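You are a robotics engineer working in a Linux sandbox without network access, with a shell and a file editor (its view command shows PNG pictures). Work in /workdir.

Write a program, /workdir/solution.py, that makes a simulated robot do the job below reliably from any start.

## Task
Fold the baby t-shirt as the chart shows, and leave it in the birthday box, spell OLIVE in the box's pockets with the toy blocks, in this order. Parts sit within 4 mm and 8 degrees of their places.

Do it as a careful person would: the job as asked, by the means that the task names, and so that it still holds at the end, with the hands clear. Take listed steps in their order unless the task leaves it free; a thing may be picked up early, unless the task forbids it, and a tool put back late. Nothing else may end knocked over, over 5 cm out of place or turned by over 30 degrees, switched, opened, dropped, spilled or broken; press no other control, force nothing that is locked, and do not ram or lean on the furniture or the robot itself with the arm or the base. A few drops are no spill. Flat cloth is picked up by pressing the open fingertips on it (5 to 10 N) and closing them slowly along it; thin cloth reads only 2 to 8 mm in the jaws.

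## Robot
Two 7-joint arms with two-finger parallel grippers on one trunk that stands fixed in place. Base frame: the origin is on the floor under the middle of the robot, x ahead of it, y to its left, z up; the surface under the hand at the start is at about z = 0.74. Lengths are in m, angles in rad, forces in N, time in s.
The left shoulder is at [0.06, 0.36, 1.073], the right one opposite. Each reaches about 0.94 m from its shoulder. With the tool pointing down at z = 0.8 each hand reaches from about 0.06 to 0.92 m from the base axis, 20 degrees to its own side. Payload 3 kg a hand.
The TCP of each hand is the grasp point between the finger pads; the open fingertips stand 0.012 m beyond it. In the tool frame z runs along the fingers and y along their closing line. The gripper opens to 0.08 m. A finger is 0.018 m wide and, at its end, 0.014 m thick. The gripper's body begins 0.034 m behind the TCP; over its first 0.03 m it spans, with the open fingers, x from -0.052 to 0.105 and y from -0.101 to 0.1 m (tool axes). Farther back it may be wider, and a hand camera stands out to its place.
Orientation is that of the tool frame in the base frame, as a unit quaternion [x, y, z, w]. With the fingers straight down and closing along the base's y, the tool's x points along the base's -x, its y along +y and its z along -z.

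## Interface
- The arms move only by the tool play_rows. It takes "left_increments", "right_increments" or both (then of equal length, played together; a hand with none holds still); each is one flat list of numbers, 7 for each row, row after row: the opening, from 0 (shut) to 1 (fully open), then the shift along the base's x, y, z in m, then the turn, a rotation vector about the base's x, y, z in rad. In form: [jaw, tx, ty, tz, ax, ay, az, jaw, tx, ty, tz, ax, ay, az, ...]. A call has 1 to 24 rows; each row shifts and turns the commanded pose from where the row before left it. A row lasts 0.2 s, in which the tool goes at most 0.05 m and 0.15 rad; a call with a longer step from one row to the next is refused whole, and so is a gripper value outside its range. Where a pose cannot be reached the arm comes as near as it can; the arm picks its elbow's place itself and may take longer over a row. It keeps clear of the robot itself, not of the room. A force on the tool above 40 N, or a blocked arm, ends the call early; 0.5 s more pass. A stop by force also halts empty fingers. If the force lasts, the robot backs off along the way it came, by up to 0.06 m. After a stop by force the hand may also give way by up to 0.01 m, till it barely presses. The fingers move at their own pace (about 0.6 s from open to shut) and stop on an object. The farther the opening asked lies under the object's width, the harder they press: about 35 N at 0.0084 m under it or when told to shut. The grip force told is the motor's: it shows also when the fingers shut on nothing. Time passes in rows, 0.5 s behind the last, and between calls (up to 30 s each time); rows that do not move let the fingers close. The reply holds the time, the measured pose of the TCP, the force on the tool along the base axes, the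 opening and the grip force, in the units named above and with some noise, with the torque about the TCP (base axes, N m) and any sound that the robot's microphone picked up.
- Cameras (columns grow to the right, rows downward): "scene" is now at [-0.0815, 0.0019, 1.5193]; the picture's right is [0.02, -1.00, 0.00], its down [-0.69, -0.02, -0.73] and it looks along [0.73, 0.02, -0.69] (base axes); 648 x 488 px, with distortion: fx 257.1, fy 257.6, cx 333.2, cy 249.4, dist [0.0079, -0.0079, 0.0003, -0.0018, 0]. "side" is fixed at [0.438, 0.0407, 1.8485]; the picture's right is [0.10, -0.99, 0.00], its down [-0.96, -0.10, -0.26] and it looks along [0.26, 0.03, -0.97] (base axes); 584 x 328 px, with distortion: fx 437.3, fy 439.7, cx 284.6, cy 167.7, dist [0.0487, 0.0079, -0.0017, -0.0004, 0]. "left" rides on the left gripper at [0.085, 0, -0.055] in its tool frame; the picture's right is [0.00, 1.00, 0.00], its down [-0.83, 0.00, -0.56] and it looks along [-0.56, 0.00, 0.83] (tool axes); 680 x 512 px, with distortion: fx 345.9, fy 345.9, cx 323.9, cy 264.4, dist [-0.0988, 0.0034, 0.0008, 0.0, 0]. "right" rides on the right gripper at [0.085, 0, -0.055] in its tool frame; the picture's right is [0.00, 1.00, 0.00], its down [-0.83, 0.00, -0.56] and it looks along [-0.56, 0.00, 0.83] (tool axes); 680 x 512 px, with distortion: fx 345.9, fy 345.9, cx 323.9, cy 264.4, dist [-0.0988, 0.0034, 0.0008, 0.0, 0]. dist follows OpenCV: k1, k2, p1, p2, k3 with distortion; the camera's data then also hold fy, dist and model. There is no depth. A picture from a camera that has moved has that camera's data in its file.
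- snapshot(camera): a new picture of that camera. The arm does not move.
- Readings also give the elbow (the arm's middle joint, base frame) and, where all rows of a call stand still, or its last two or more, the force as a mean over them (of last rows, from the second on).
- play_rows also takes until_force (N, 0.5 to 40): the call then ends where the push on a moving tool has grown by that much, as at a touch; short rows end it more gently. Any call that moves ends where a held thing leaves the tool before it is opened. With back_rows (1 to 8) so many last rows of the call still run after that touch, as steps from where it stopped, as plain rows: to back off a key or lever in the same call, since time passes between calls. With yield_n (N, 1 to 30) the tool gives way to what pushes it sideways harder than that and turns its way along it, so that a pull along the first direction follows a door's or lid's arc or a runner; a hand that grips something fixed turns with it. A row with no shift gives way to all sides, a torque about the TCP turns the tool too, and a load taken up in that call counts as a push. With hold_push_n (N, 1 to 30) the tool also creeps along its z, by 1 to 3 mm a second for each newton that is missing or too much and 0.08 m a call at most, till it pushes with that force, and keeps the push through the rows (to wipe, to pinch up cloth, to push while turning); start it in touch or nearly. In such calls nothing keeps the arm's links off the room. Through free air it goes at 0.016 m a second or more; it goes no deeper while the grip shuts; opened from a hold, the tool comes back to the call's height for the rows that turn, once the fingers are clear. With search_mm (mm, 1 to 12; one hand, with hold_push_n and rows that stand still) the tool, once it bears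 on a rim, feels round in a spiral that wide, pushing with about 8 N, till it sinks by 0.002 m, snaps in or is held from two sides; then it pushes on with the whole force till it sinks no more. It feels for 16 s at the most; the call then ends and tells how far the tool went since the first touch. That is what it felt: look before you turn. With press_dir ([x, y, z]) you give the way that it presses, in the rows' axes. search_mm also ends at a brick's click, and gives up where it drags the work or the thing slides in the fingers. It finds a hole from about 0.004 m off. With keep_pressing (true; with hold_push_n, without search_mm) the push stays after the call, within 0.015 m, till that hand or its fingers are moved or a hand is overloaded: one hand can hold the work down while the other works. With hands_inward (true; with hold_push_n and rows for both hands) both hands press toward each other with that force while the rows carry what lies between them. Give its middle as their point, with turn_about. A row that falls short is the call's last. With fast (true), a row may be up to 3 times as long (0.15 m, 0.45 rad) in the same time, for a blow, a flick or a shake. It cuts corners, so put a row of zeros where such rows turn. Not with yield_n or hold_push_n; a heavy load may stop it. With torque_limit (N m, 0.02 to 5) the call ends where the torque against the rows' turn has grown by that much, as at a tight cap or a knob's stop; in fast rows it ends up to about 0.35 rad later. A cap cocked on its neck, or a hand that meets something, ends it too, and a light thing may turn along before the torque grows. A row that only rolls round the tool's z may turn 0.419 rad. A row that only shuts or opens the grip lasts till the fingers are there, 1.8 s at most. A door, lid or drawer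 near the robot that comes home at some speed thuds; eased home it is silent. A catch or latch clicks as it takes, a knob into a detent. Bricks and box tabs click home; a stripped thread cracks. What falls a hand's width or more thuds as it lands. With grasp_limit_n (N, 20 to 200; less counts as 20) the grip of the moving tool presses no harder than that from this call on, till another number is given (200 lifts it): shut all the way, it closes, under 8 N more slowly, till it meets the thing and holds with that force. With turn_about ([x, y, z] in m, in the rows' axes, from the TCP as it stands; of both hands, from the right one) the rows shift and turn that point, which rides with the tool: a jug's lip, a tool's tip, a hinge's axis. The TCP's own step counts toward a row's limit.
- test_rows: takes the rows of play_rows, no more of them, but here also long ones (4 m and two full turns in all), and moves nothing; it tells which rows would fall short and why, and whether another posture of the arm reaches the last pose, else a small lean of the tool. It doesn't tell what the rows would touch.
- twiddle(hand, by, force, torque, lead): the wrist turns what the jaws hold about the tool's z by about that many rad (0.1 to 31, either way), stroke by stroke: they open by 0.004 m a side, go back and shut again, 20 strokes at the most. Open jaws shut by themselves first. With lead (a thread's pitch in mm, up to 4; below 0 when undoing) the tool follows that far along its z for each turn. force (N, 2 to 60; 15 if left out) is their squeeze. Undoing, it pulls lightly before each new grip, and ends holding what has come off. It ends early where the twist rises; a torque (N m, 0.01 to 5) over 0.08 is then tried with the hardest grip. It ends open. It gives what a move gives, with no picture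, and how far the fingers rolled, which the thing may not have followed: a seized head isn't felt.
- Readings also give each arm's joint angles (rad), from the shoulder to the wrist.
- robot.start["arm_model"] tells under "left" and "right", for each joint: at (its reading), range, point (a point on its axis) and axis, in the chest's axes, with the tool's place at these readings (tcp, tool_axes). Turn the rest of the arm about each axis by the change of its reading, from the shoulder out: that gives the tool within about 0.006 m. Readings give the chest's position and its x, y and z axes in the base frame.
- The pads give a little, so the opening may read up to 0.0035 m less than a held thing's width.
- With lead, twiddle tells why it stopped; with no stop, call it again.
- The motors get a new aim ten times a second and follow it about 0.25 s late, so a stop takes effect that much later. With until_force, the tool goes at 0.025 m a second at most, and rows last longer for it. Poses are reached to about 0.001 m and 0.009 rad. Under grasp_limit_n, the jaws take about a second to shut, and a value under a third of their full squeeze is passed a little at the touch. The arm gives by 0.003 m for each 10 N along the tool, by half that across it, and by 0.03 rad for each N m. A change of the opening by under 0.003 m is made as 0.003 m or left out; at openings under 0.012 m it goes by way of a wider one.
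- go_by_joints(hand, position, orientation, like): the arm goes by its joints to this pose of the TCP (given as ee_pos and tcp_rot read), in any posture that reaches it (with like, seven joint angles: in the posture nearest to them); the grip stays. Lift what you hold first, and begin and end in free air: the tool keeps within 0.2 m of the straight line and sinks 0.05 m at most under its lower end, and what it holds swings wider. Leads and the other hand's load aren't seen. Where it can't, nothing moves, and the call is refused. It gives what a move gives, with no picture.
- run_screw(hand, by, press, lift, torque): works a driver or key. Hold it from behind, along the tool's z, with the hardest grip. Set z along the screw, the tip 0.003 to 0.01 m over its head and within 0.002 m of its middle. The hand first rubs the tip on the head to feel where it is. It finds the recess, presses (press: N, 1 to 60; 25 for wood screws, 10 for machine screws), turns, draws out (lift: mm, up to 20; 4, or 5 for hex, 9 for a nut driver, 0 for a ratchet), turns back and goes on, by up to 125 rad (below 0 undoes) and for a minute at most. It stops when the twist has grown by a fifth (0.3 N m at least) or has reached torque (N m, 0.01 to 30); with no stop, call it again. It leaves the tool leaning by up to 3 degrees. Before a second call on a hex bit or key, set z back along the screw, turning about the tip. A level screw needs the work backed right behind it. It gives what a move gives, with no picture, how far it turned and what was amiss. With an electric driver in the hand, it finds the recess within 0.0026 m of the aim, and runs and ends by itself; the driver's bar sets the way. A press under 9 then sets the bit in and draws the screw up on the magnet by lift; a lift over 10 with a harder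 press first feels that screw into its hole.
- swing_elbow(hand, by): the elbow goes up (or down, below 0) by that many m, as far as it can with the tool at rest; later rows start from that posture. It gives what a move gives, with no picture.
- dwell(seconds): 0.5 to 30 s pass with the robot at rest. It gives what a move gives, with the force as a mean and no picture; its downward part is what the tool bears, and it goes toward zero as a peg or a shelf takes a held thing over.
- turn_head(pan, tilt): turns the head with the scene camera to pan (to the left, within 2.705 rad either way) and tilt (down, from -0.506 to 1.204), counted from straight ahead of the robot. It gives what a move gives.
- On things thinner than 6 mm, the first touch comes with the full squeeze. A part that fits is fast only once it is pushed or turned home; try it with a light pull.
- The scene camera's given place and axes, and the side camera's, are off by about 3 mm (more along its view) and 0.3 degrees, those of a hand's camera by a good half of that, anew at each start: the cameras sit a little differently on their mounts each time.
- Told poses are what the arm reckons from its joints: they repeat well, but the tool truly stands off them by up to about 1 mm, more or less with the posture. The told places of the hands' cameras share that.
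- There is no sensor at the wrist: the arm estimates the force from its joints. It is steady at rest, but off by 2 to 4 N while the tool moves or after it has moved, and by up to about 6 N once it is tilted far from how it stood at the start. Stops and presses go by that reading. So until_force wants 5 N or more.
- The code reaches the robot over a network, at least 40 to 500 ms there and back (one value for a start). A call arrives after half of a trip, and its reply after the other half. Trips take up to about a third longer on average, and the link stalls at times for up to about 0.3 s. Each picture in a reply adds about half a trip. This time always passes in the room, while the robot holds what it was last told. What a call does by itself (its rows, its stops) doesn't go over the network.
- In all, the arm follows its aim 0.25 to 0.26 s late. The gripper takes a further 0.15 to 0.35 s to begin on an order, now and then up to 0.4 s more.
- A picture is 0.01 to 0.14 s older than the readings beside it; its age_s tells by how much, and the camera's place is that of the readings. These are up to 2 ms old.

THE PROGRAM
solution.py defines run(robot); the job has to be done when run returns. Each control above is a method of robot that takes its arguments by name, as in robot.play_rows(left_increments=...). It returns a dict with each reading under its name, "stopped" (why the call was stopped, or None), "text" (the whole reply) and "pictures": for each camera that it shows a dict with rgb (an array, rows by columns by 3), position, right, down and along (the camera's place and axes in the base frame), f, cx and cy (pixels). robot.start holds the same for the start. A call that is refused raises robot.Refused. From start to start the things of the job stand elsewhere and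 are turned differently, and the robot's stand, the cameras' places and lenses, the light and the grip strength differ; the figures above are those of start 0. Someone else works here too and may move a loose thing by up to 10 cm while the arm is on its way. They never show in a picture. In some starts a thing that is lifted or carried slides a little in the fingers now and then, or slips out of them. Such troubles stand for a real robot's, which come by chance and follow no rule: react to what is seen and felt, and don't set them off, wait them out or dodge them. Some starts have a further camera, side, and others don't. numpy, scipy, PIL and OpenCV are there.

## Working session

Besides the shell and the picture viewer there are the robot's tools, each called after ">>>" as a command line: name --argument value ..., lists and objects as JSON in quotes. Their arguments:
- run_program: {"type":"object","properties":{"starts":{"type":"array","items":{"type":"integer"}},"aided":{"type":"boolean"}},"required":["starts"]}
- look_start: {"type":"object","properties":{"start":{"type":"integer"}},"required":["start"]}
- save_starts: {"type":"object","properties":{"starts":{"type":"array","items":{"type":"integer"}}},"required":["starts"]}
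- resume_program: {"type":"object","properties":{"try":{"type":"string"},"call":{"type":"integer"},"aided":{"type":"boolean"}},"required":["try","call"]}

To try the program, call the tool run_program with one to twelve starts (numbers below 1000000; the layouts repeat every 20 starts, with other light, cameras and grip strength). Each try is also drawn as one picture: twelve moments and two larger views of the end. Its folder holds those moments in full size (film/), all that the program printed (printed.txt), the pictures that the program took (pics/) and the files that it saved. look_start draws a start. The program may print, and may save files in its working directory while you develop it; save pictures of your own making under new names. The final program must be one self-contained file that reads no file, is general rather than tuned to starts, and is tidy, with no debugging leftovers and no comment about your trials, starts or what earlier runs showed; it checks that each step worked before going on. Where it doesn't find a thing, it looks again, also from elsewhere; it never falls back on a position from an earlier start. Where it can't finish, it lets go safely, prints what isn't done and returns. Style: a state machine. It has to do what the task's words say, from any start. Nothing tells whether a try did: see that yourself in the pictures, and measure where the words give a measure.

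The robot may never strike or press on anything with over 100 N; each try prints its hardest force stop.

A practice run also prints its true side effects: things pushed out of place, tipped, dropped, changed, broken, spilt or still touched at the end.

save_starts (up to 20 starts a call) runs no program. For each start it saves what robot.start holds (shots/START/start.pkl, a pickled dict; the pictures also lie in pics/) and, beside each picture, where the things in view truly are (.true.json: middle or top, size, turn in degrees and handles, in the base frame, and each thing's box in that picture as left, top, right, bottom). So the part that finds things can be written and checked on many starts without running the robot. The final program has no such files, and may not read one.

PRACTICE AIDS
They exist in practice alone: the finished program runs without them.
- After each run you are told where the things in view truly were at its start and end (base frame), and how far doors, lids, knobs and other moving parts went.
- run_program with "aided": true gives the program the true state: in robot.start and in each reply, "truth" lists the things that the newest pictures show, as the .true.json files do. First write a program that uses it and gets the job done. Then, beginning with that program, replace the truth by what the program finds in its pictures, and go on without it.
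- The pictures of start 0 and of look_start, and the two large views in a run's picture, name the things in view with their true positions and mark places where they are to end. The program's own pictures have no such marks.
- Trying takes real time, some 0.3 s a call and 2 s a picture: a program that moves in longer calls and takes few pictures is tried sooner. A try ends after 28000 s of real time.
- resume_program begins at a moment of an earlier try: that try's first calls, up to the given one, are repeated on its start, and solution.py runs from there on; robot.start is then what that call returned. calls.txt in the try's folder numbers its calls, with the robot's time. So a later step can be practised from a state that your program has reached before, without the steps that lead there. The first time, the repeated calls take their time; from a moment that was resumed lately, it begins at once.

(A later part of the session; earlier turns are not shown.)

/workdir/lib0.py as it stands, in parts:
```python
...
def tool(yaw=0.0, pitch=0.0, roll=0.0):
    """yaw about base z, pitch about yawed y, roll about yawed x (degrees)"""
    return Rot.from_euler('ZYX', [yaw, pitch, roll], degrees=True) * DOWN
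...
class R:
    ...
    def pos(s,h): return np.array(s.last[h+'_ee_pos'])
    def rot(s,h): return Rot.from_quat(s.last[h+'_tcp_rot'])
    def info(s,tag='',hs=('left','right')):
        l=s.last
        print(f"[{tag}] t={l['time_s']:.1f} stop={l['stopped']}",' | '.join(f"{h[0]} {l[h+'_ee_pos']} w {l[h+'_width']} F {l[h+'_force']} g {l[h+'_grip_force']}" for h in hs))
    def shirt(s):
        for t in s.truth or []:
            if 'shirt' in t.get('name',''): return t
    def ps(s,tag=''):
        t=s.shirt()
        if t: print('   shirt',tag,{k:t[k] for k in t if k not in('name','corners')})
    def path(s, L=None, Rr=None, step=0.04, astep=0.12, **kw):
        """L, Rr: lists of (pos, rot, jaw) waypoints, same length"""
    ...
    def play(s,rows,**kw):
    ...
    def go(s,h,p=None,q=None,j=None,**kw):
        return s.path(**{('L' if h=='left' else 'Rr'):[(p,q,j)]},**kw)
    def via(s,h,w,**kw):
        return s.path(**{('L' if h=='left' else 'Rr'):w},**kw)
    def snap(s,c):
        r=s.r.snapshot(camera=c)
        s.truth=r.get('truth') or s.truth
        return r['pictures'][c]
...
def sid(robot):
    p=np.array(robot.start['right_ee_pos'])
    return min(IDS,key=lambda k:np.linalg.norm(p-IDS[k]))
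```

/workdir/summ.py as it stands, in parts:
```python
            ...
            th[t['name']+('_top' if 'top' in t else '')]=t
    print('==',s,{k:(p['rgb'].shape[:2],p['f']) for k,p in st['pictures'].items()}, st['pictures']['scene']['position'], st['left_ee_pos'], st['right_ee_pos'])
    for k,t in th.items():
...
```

View /workdir/v/a.png

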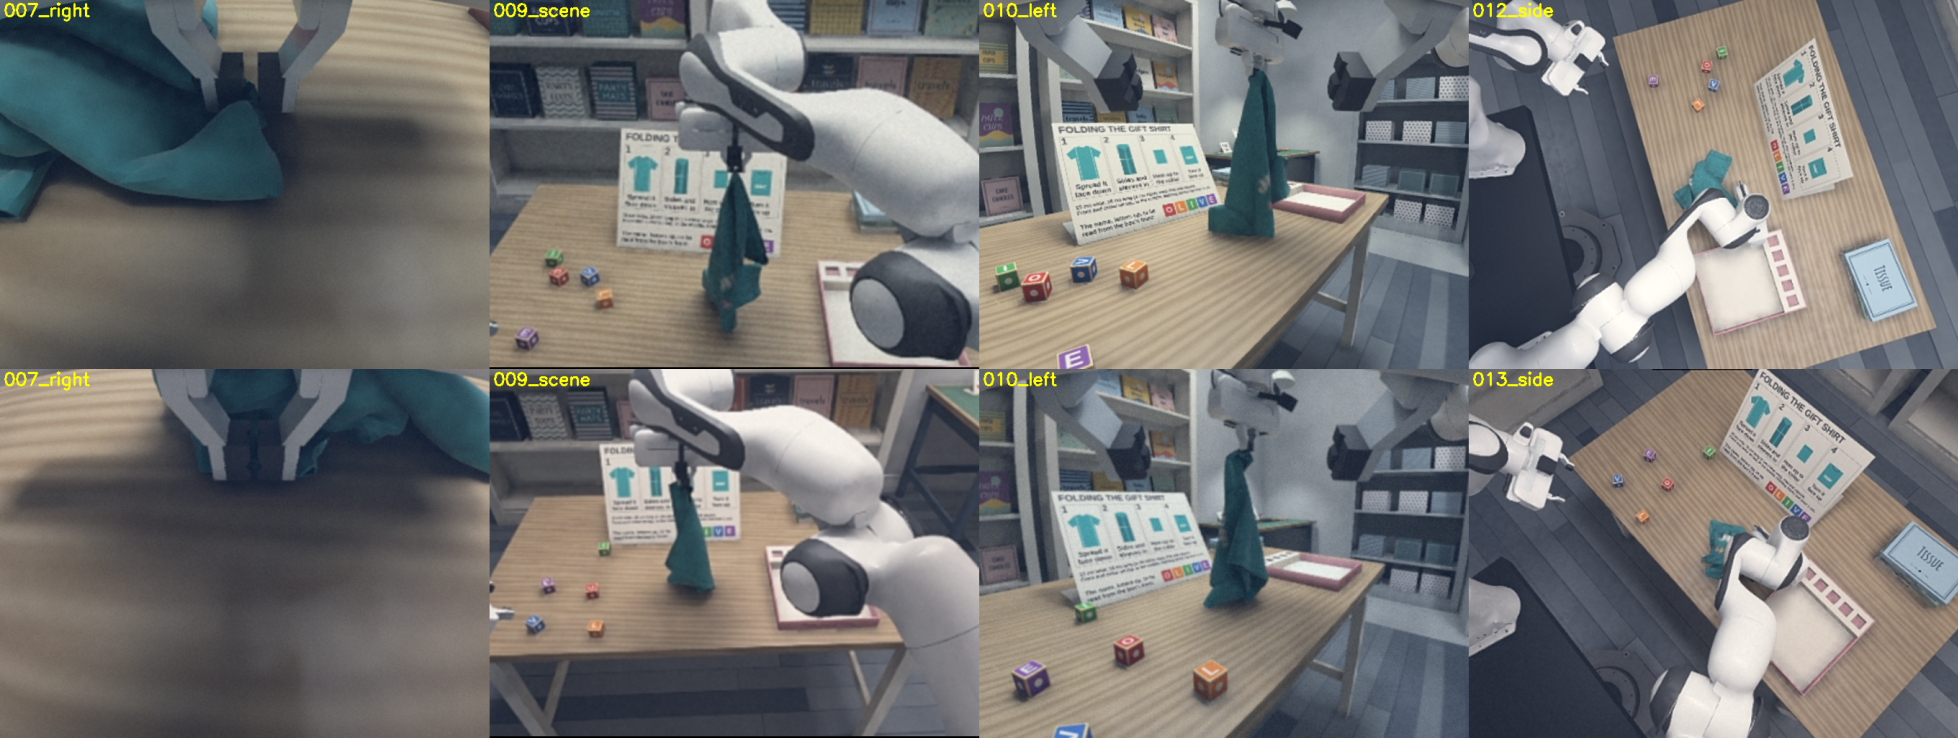

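```bash
cd /workdir; cat >> lib0.py <<'E'
SH={'left':np.array([0.06,0.36,1.073]),'right':np.array([0.06,-0.36,1.073])}
def stretch(h,p,q):
    z=q.apply([0,0,1]); v=SH[h]-(np.array(p)-0.207*z); a=v@z
    return np.hypot(a,np.linalg.norm(v-a*z)-0.088)
def reach_tool(h,p,yaw,lim=0.705):
    best=None
    for t in sorted(range(-18,36,2),key=abs):
        q=tool(yaw,t); s=stretch(h,p,q)
        if s<lim: return q
        if best is None or s<best[0]: best=(s,q)
    return best[1]
def pinch2(r,W,op=0.4,f=6,n=4,z0=0.77):
    """W: {hand:(xy,q)}"""
    kw=lambda z:{('L' if h=='left' else 'Rr'):[([*W[h][0],zz],W[h][1],op) for zz in z] for h in W}
    r.path(**kw([0.83,z0,0.756]),step=0.045,astep=0.14); r.info('down',W)
    r.play({h:[[op*(1-(i+1)/n),0,0,0,0,0,0] for i in range(n)]+[[0]*7]*1 for h in W},hold_push_n=f); r.info('shut',W)
def overview(r,h='left'):
    o='right' if h=='left' else 'left'; sg=1 if h=='left' else -1
    r.path(**{('L' if h=='left' else 'Rr'):[([0.63,0.05,1.08],tool(0,12),1)],('L' if o=='left' else 'Rr'):[([0.5,-0.35*sg,1.0],tool(0),1)]},step=0.05,astep=0.15)
    r.snap(h); r.ps()
E
cat > o.py <<'E'
import cv2,numpy as np,sys,glob,os,json
def load(f):
    c=json.load(open(f[:-4]+'.json')); c={k:(np.array(v) if isinstance(v,list) else v) for k,v in c.items()}
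    c['rgb']=cv2.imread(f)[:,:,::-1].copy(); return c
def project(c,P):
    d=P-c['position']; z=d@c['along']; z=np.maximum(z,1e-3); x=d@c['right']/z; y=d@c['down']/z
    k1,k2,p1,p2,k3=c['dist']; r2=np.minimum(x*x+y*y,2.5); g=1+k1*r2+k2*r2*r2
    return np.stack([c['cx']+c['f']*(x*g+2*p1*x*y+p2*(r2+2*x*x)),c['cy']+c['fy']*(y*g+p1*(r2+2*y*y)+2*p2*x*y)],-1)
def ortho(c,x0=0.48,x1=0.98,y0=-0.22,y1=0.3,res=0.001,z=0.744,grid=True):
    X,Y=np.meshgrid(np.arange(x1,x0,-res),np.arange(y1,y0,-res),indexing='ij')
    uv=project(c,np.stack([X,Y,np.full_like(X,z)],-1)).astype(np.float32)
    im=cv2.remap(c['rgb'][:,:,::-1],uv[...,0],uv[...,1],cv2.INTER_CUBIC)
    if grid:
        for x in np.arange(np.ceil(x0*20)/20,x1,0.05):
            for y in np.arange(np.ceil(y0*20)/20,y1,0.05):
                cv2.circle(im,(int(round((y1-y)/res)),int(round((x1-x)/res))),1,(0,0,255),-1)
        for x in np.arange(np.ceil(x0*10)/10,x1,0.1): cv2.putText(im,f'{x:.1f}',(0,int((x1-x)/res)+4),0,0.4,(0,0,255),1)
        for y in np.arange(np.ceil(y0*10)/10,y1,0.1): cv2.putText(im,f'{y:.1f}',(int((y1-y)/res)-10,im.shape[0]-4),0,0.4,(0,0,255),1)
    return im
def mont(ims,cols,out='v/a.png',sc=1):
    H=max(i.shape[0] for i in ims);W=max(i.shape[1] for i in ims)
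    o=np.zeros((H*((len(ims)+cols-1)//cols),W*cols,3),np.uint8)
    for k,i in enumerate(ims): o[k//cols*H:k//cols*H+i.shape[0],k%cols*W:k%cols*W+i.shape[1]]=i
    cv2.imwrite(out,cv2.resize(o,None,fx=sc,fy=sc,interpolation=cv2.INTER_AREA if sc<1 else cv2.INTER_CUBIC))
def lab(im,t):
    cv2.putText(im,t,(30,16),0,0.55,(0,0,0),3);cv2.putText(im,t,(30,16),0,0.55,(0,255,255),1);return im
def runs(n): return sorted(glob.glob(f'runs/{n}_*'),key=lambda d:int(''.join(ch for ch in d.split('start')[-1] if ch.isdigit()) or 0))
def pics(d,pat='*'): return [f for f in sorted(glob.glob(f'{d}/pics/{pat}.png')) if '/000_' not in f]
def view(f,mode):
    c=load(f)
    if mode=='o': im=ortho(c,**({'y0':-0.42,'y1':0.1} if f.split('/')[1].endswith('start9') else {}))
    else:
        im=c['rgb'][:,:,::-1].copy()
        if 'left' in f or 'right' in f: im=cv2.resize(cv2.rotate(im,cv2.ROTATE_180),(520,392),interpolation=cv2.INTER_AREA)
        elif 'scene' in f:
            u,v=project(c,np.array([0.68,0.04,0.92])).astype(int); w=int(c['f']*0.4)
            im=cv2.resize(im[max(v-w,0):v+w,max(u-w,0):u+w],(500,500),interpolation=cv2.INTER_CUBIC)
    return lab(im,f.split('/')[1].split('_')[-1]+' '+os.path.basename(f)[:-4])
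if __name__=='__main__':
    # o.py run cols scale spec...   spec = pattern:index:mode
    ims=[]
    for d in runs(sys.argv[1]) if not os.path.isdir(sys.argv[1]) else [sys.argv[1]]:
        for sp in sys.argv[4:]:
            pat,idx,mode=sp.split(':'); fs=pics(d,'*'+pat)
            if idx!='a':
                try: fs=[fs[int(idx)]]
                except IndexError: ims.append(np.zeros((10,10,3),np.uint8)); continue
            ims+=[view(f,mode) for f in fs]
    mont(ims,int(sys.argv[2]),sc=float(sys.argv[3]))
E
python3 o.py 002 2 1.6 left:0:o left:1:o
```

```text
(no output)
```

View /workdir/v/a.png

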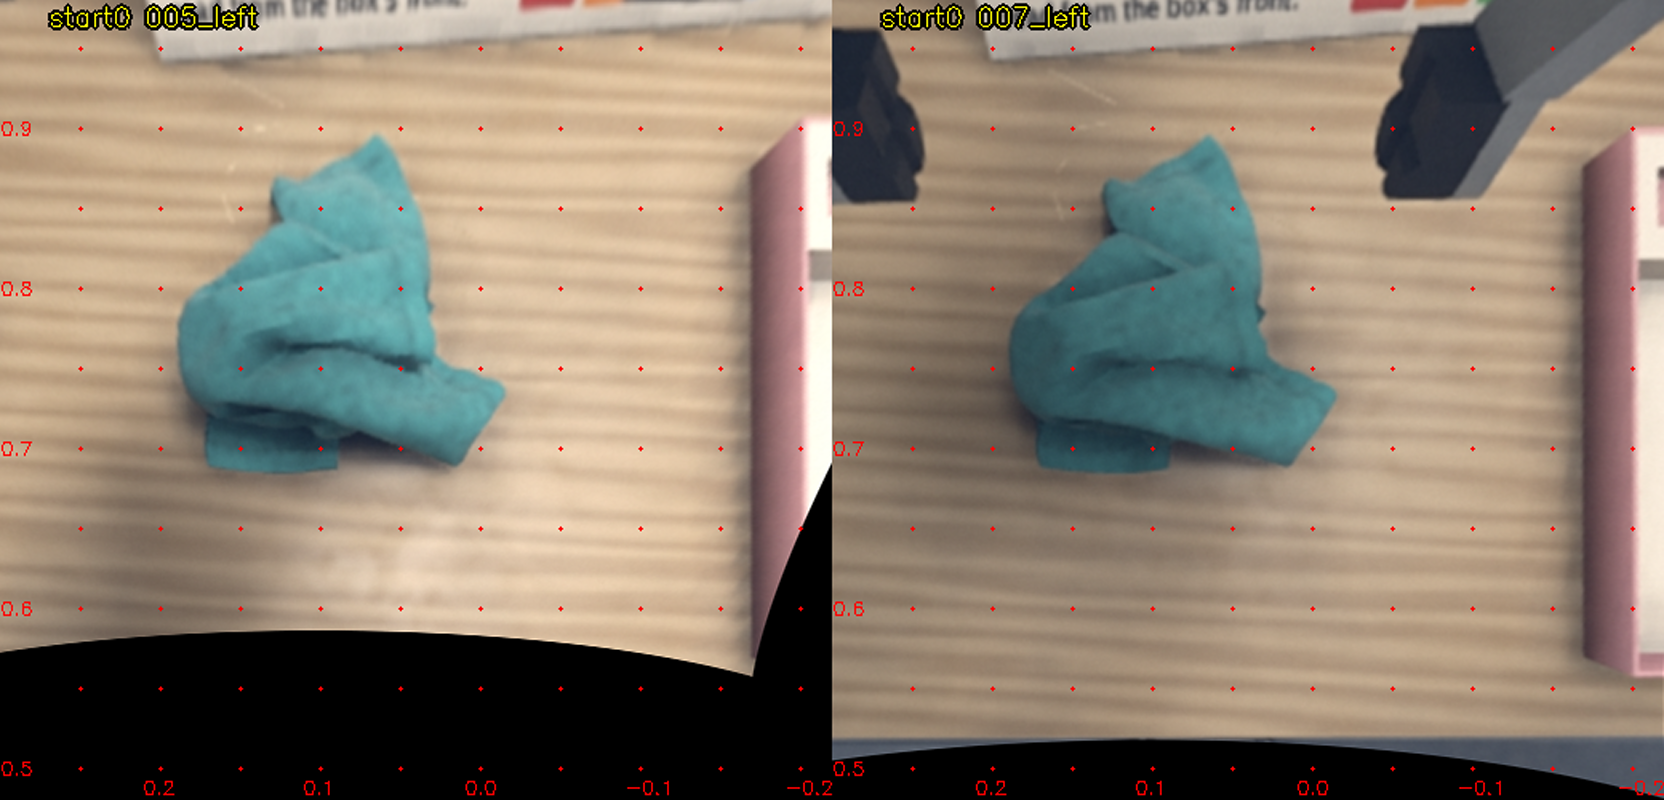

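```bash
cd /workdir; cat lib0.py > solution.py; cat >> solution.py <<'E'
def lay(r,yl,yr,xl,xr,fast=0.04,shake=False,ql=-90,qr=90):
    QL,QR=tool(ql),tool(qr)
    r.snap('scene'); r.ps('hang')
    r.path(L=[([0.46,yl,1.1],QL),([0.46,yl,0.80],QL)],Rr=[([0.46,yr,1.1],QR),([0.46,yr,0.80],QR)],step=0.05)
    r.info('low')
    r.path(L=[([xl,yl,0.775],QL),([xl,yl,0.762],)],Rr=[([xr,yr,0.775],QR),([xr,yr,0.762],)],step=fast); r.info('laid')
    r.play({h:[[0.5,0,0,0,0,0,0]]*3+[[0.5,0,0,0.04,0,0,0]]*2 for h in('left','right')})
    overview(r)
def taut(r,n=8):
    r.play({'left':[[0,0,0.005,0,0,0,0]]*n,'right':[[0,0,-0.005,0,0,0,0]]*n},until_force=5); r.info('taut')
def run(robot):
    r=R(robot); k=sid(robot); print('exp',k); t0=time.time()
    if k==0:
        def test(name,ql,qr,x=0.68):
            r.path(L=[([x,0.25,0.9],ql)],Rr=[([x,-0.15,0.9],qr)],step=0.05,astep=0.15)
            r.path(L=[([x,0.07,0.9],)],Rr=[([x,0.03,0.9],)],step=0.015)
            print(name,r.pos('left'),r.pos('right'),(r.rot('left')*ql.inv()).magnitude(),(r.rot('right')*qr.inv()).magnitude(),r.last['stopped'],[l for l in r.last['text'].split('\n') if not l.startswith(('left_','right_','chest','head','time'))])
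            if name=='out': r.snap('scene')
            r.path(L=[([x,0.25,0.9],ql)],Rr=[([x,-0.15,0.9],qr)],step=0.05)
        test('0',tool(0),tool(0))
        test('0/90',tool(0),tool(90))
        test('out',tool(-90),tool(90))
        test('out t15',tool(-90,-15),tool(90,-15))
        test('out t30',tool(-90,-30),tool(90,-30))
        test('yaw45',tool(-45),tool(45))
        test('yaw60 t15',tool(-60,-15),tool(60,-15))
        return
    A=np.array([0.692,0.152]); H=np.array([0.738,0.008])
    r.path(L=[([0.62,0.25,0.92],)],Rr=[([0.66,-0.15,0.92],tool(90))],step=0.05,astep=0.15)
    if k in(1,2,3):
        pinch2(r,{'left':(A,tool(0))},op={1:0.3,2:0.4,3:0.5}[k])
        r.via('left',[([0.66,0.155,0.77],tool(-10)),([0.585,0.16,0.78],tool(-25))],step=0.03)
        r.go('right',[0.72,-0.05,0.9],tool(45)); r.snap('right'); r.ps()
        B=np.array(r.shirt()['own_corners'][2][:2]); d=r.pos('left')[:2]-B; d/=np.linalg.norm(d)
        B=B+d*0.012
        pinch2(r,{'right':(B,reach_tool('right',[*B,0.755],20))})
        r.path(L=[([0.6,0.17,0.9],tool(-45)),([0.6,0.18,1.12],tool(-90))],Rr=[([0.7,-0.04,0.9],tool(60)),([0.6,-0.08,1.12],tool(90))],step=0.045,astep=0.15);r.info('up')
        taut(r); yl,yr=r.pos('left')[1],r.pos('right')[1]
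        lay(r,yl-0.005,yr+0.005,0.79,0.79)
    if k in(4,5,6,7):
        pinch2(r,{'right':(H,tool(90))},op={4:0.3,5:0.4,6:0.5,7:0.4}[k])
        r.via('right',[([0.73,-0.01,0.785],),([0.70,-0.09,0.80],)],step=0.03)
        r.snap('left'); r.ps()
        c=np.array(r.shirt()['own_corners'][3][:2])
        pinch2(r,{'left':(c+[-0.008,-0.016],tool(0))})
        r.path(L=[([0.66,0.16,0.9],tool(-45)),([0.6,0.17,1.12],tool(-90))],Rr=[([0.66,-0.08,0.9],),([0.6,-0.08,1.12],tool(90))],step=0.045,astep=0.15);r.info('up')
        taut(r); yl,yr=r.pos('left')[1],r.pos('right')[1]
        lay(r,yl-0.005,yr+0.005,0.83,0.77)
    if k in(8,10):
        pinch2(r,{'right':(H,tool(90,-10)),'left':(A+[-0.004,0],tool(-90,-10))},op=0.3)
        r.path(L=[([0.66,0.17,0.9],tool(-90)),([0.6,0.17,1.12],tool(-90))],Rr=[([0.66,-0.06,0.9],),([0.6,-0.08,1.12],tool(90))],step=0.045,astep=0.15);r.info('up')
        taut(r); yl,yr=r.pos('left')[1],r.pos('right')[1]
        lay(r,yl-0.005,yr+0.005,0.83,0.77)
    print('real',time.time()-t0)
E
```

```text
(no output)
```

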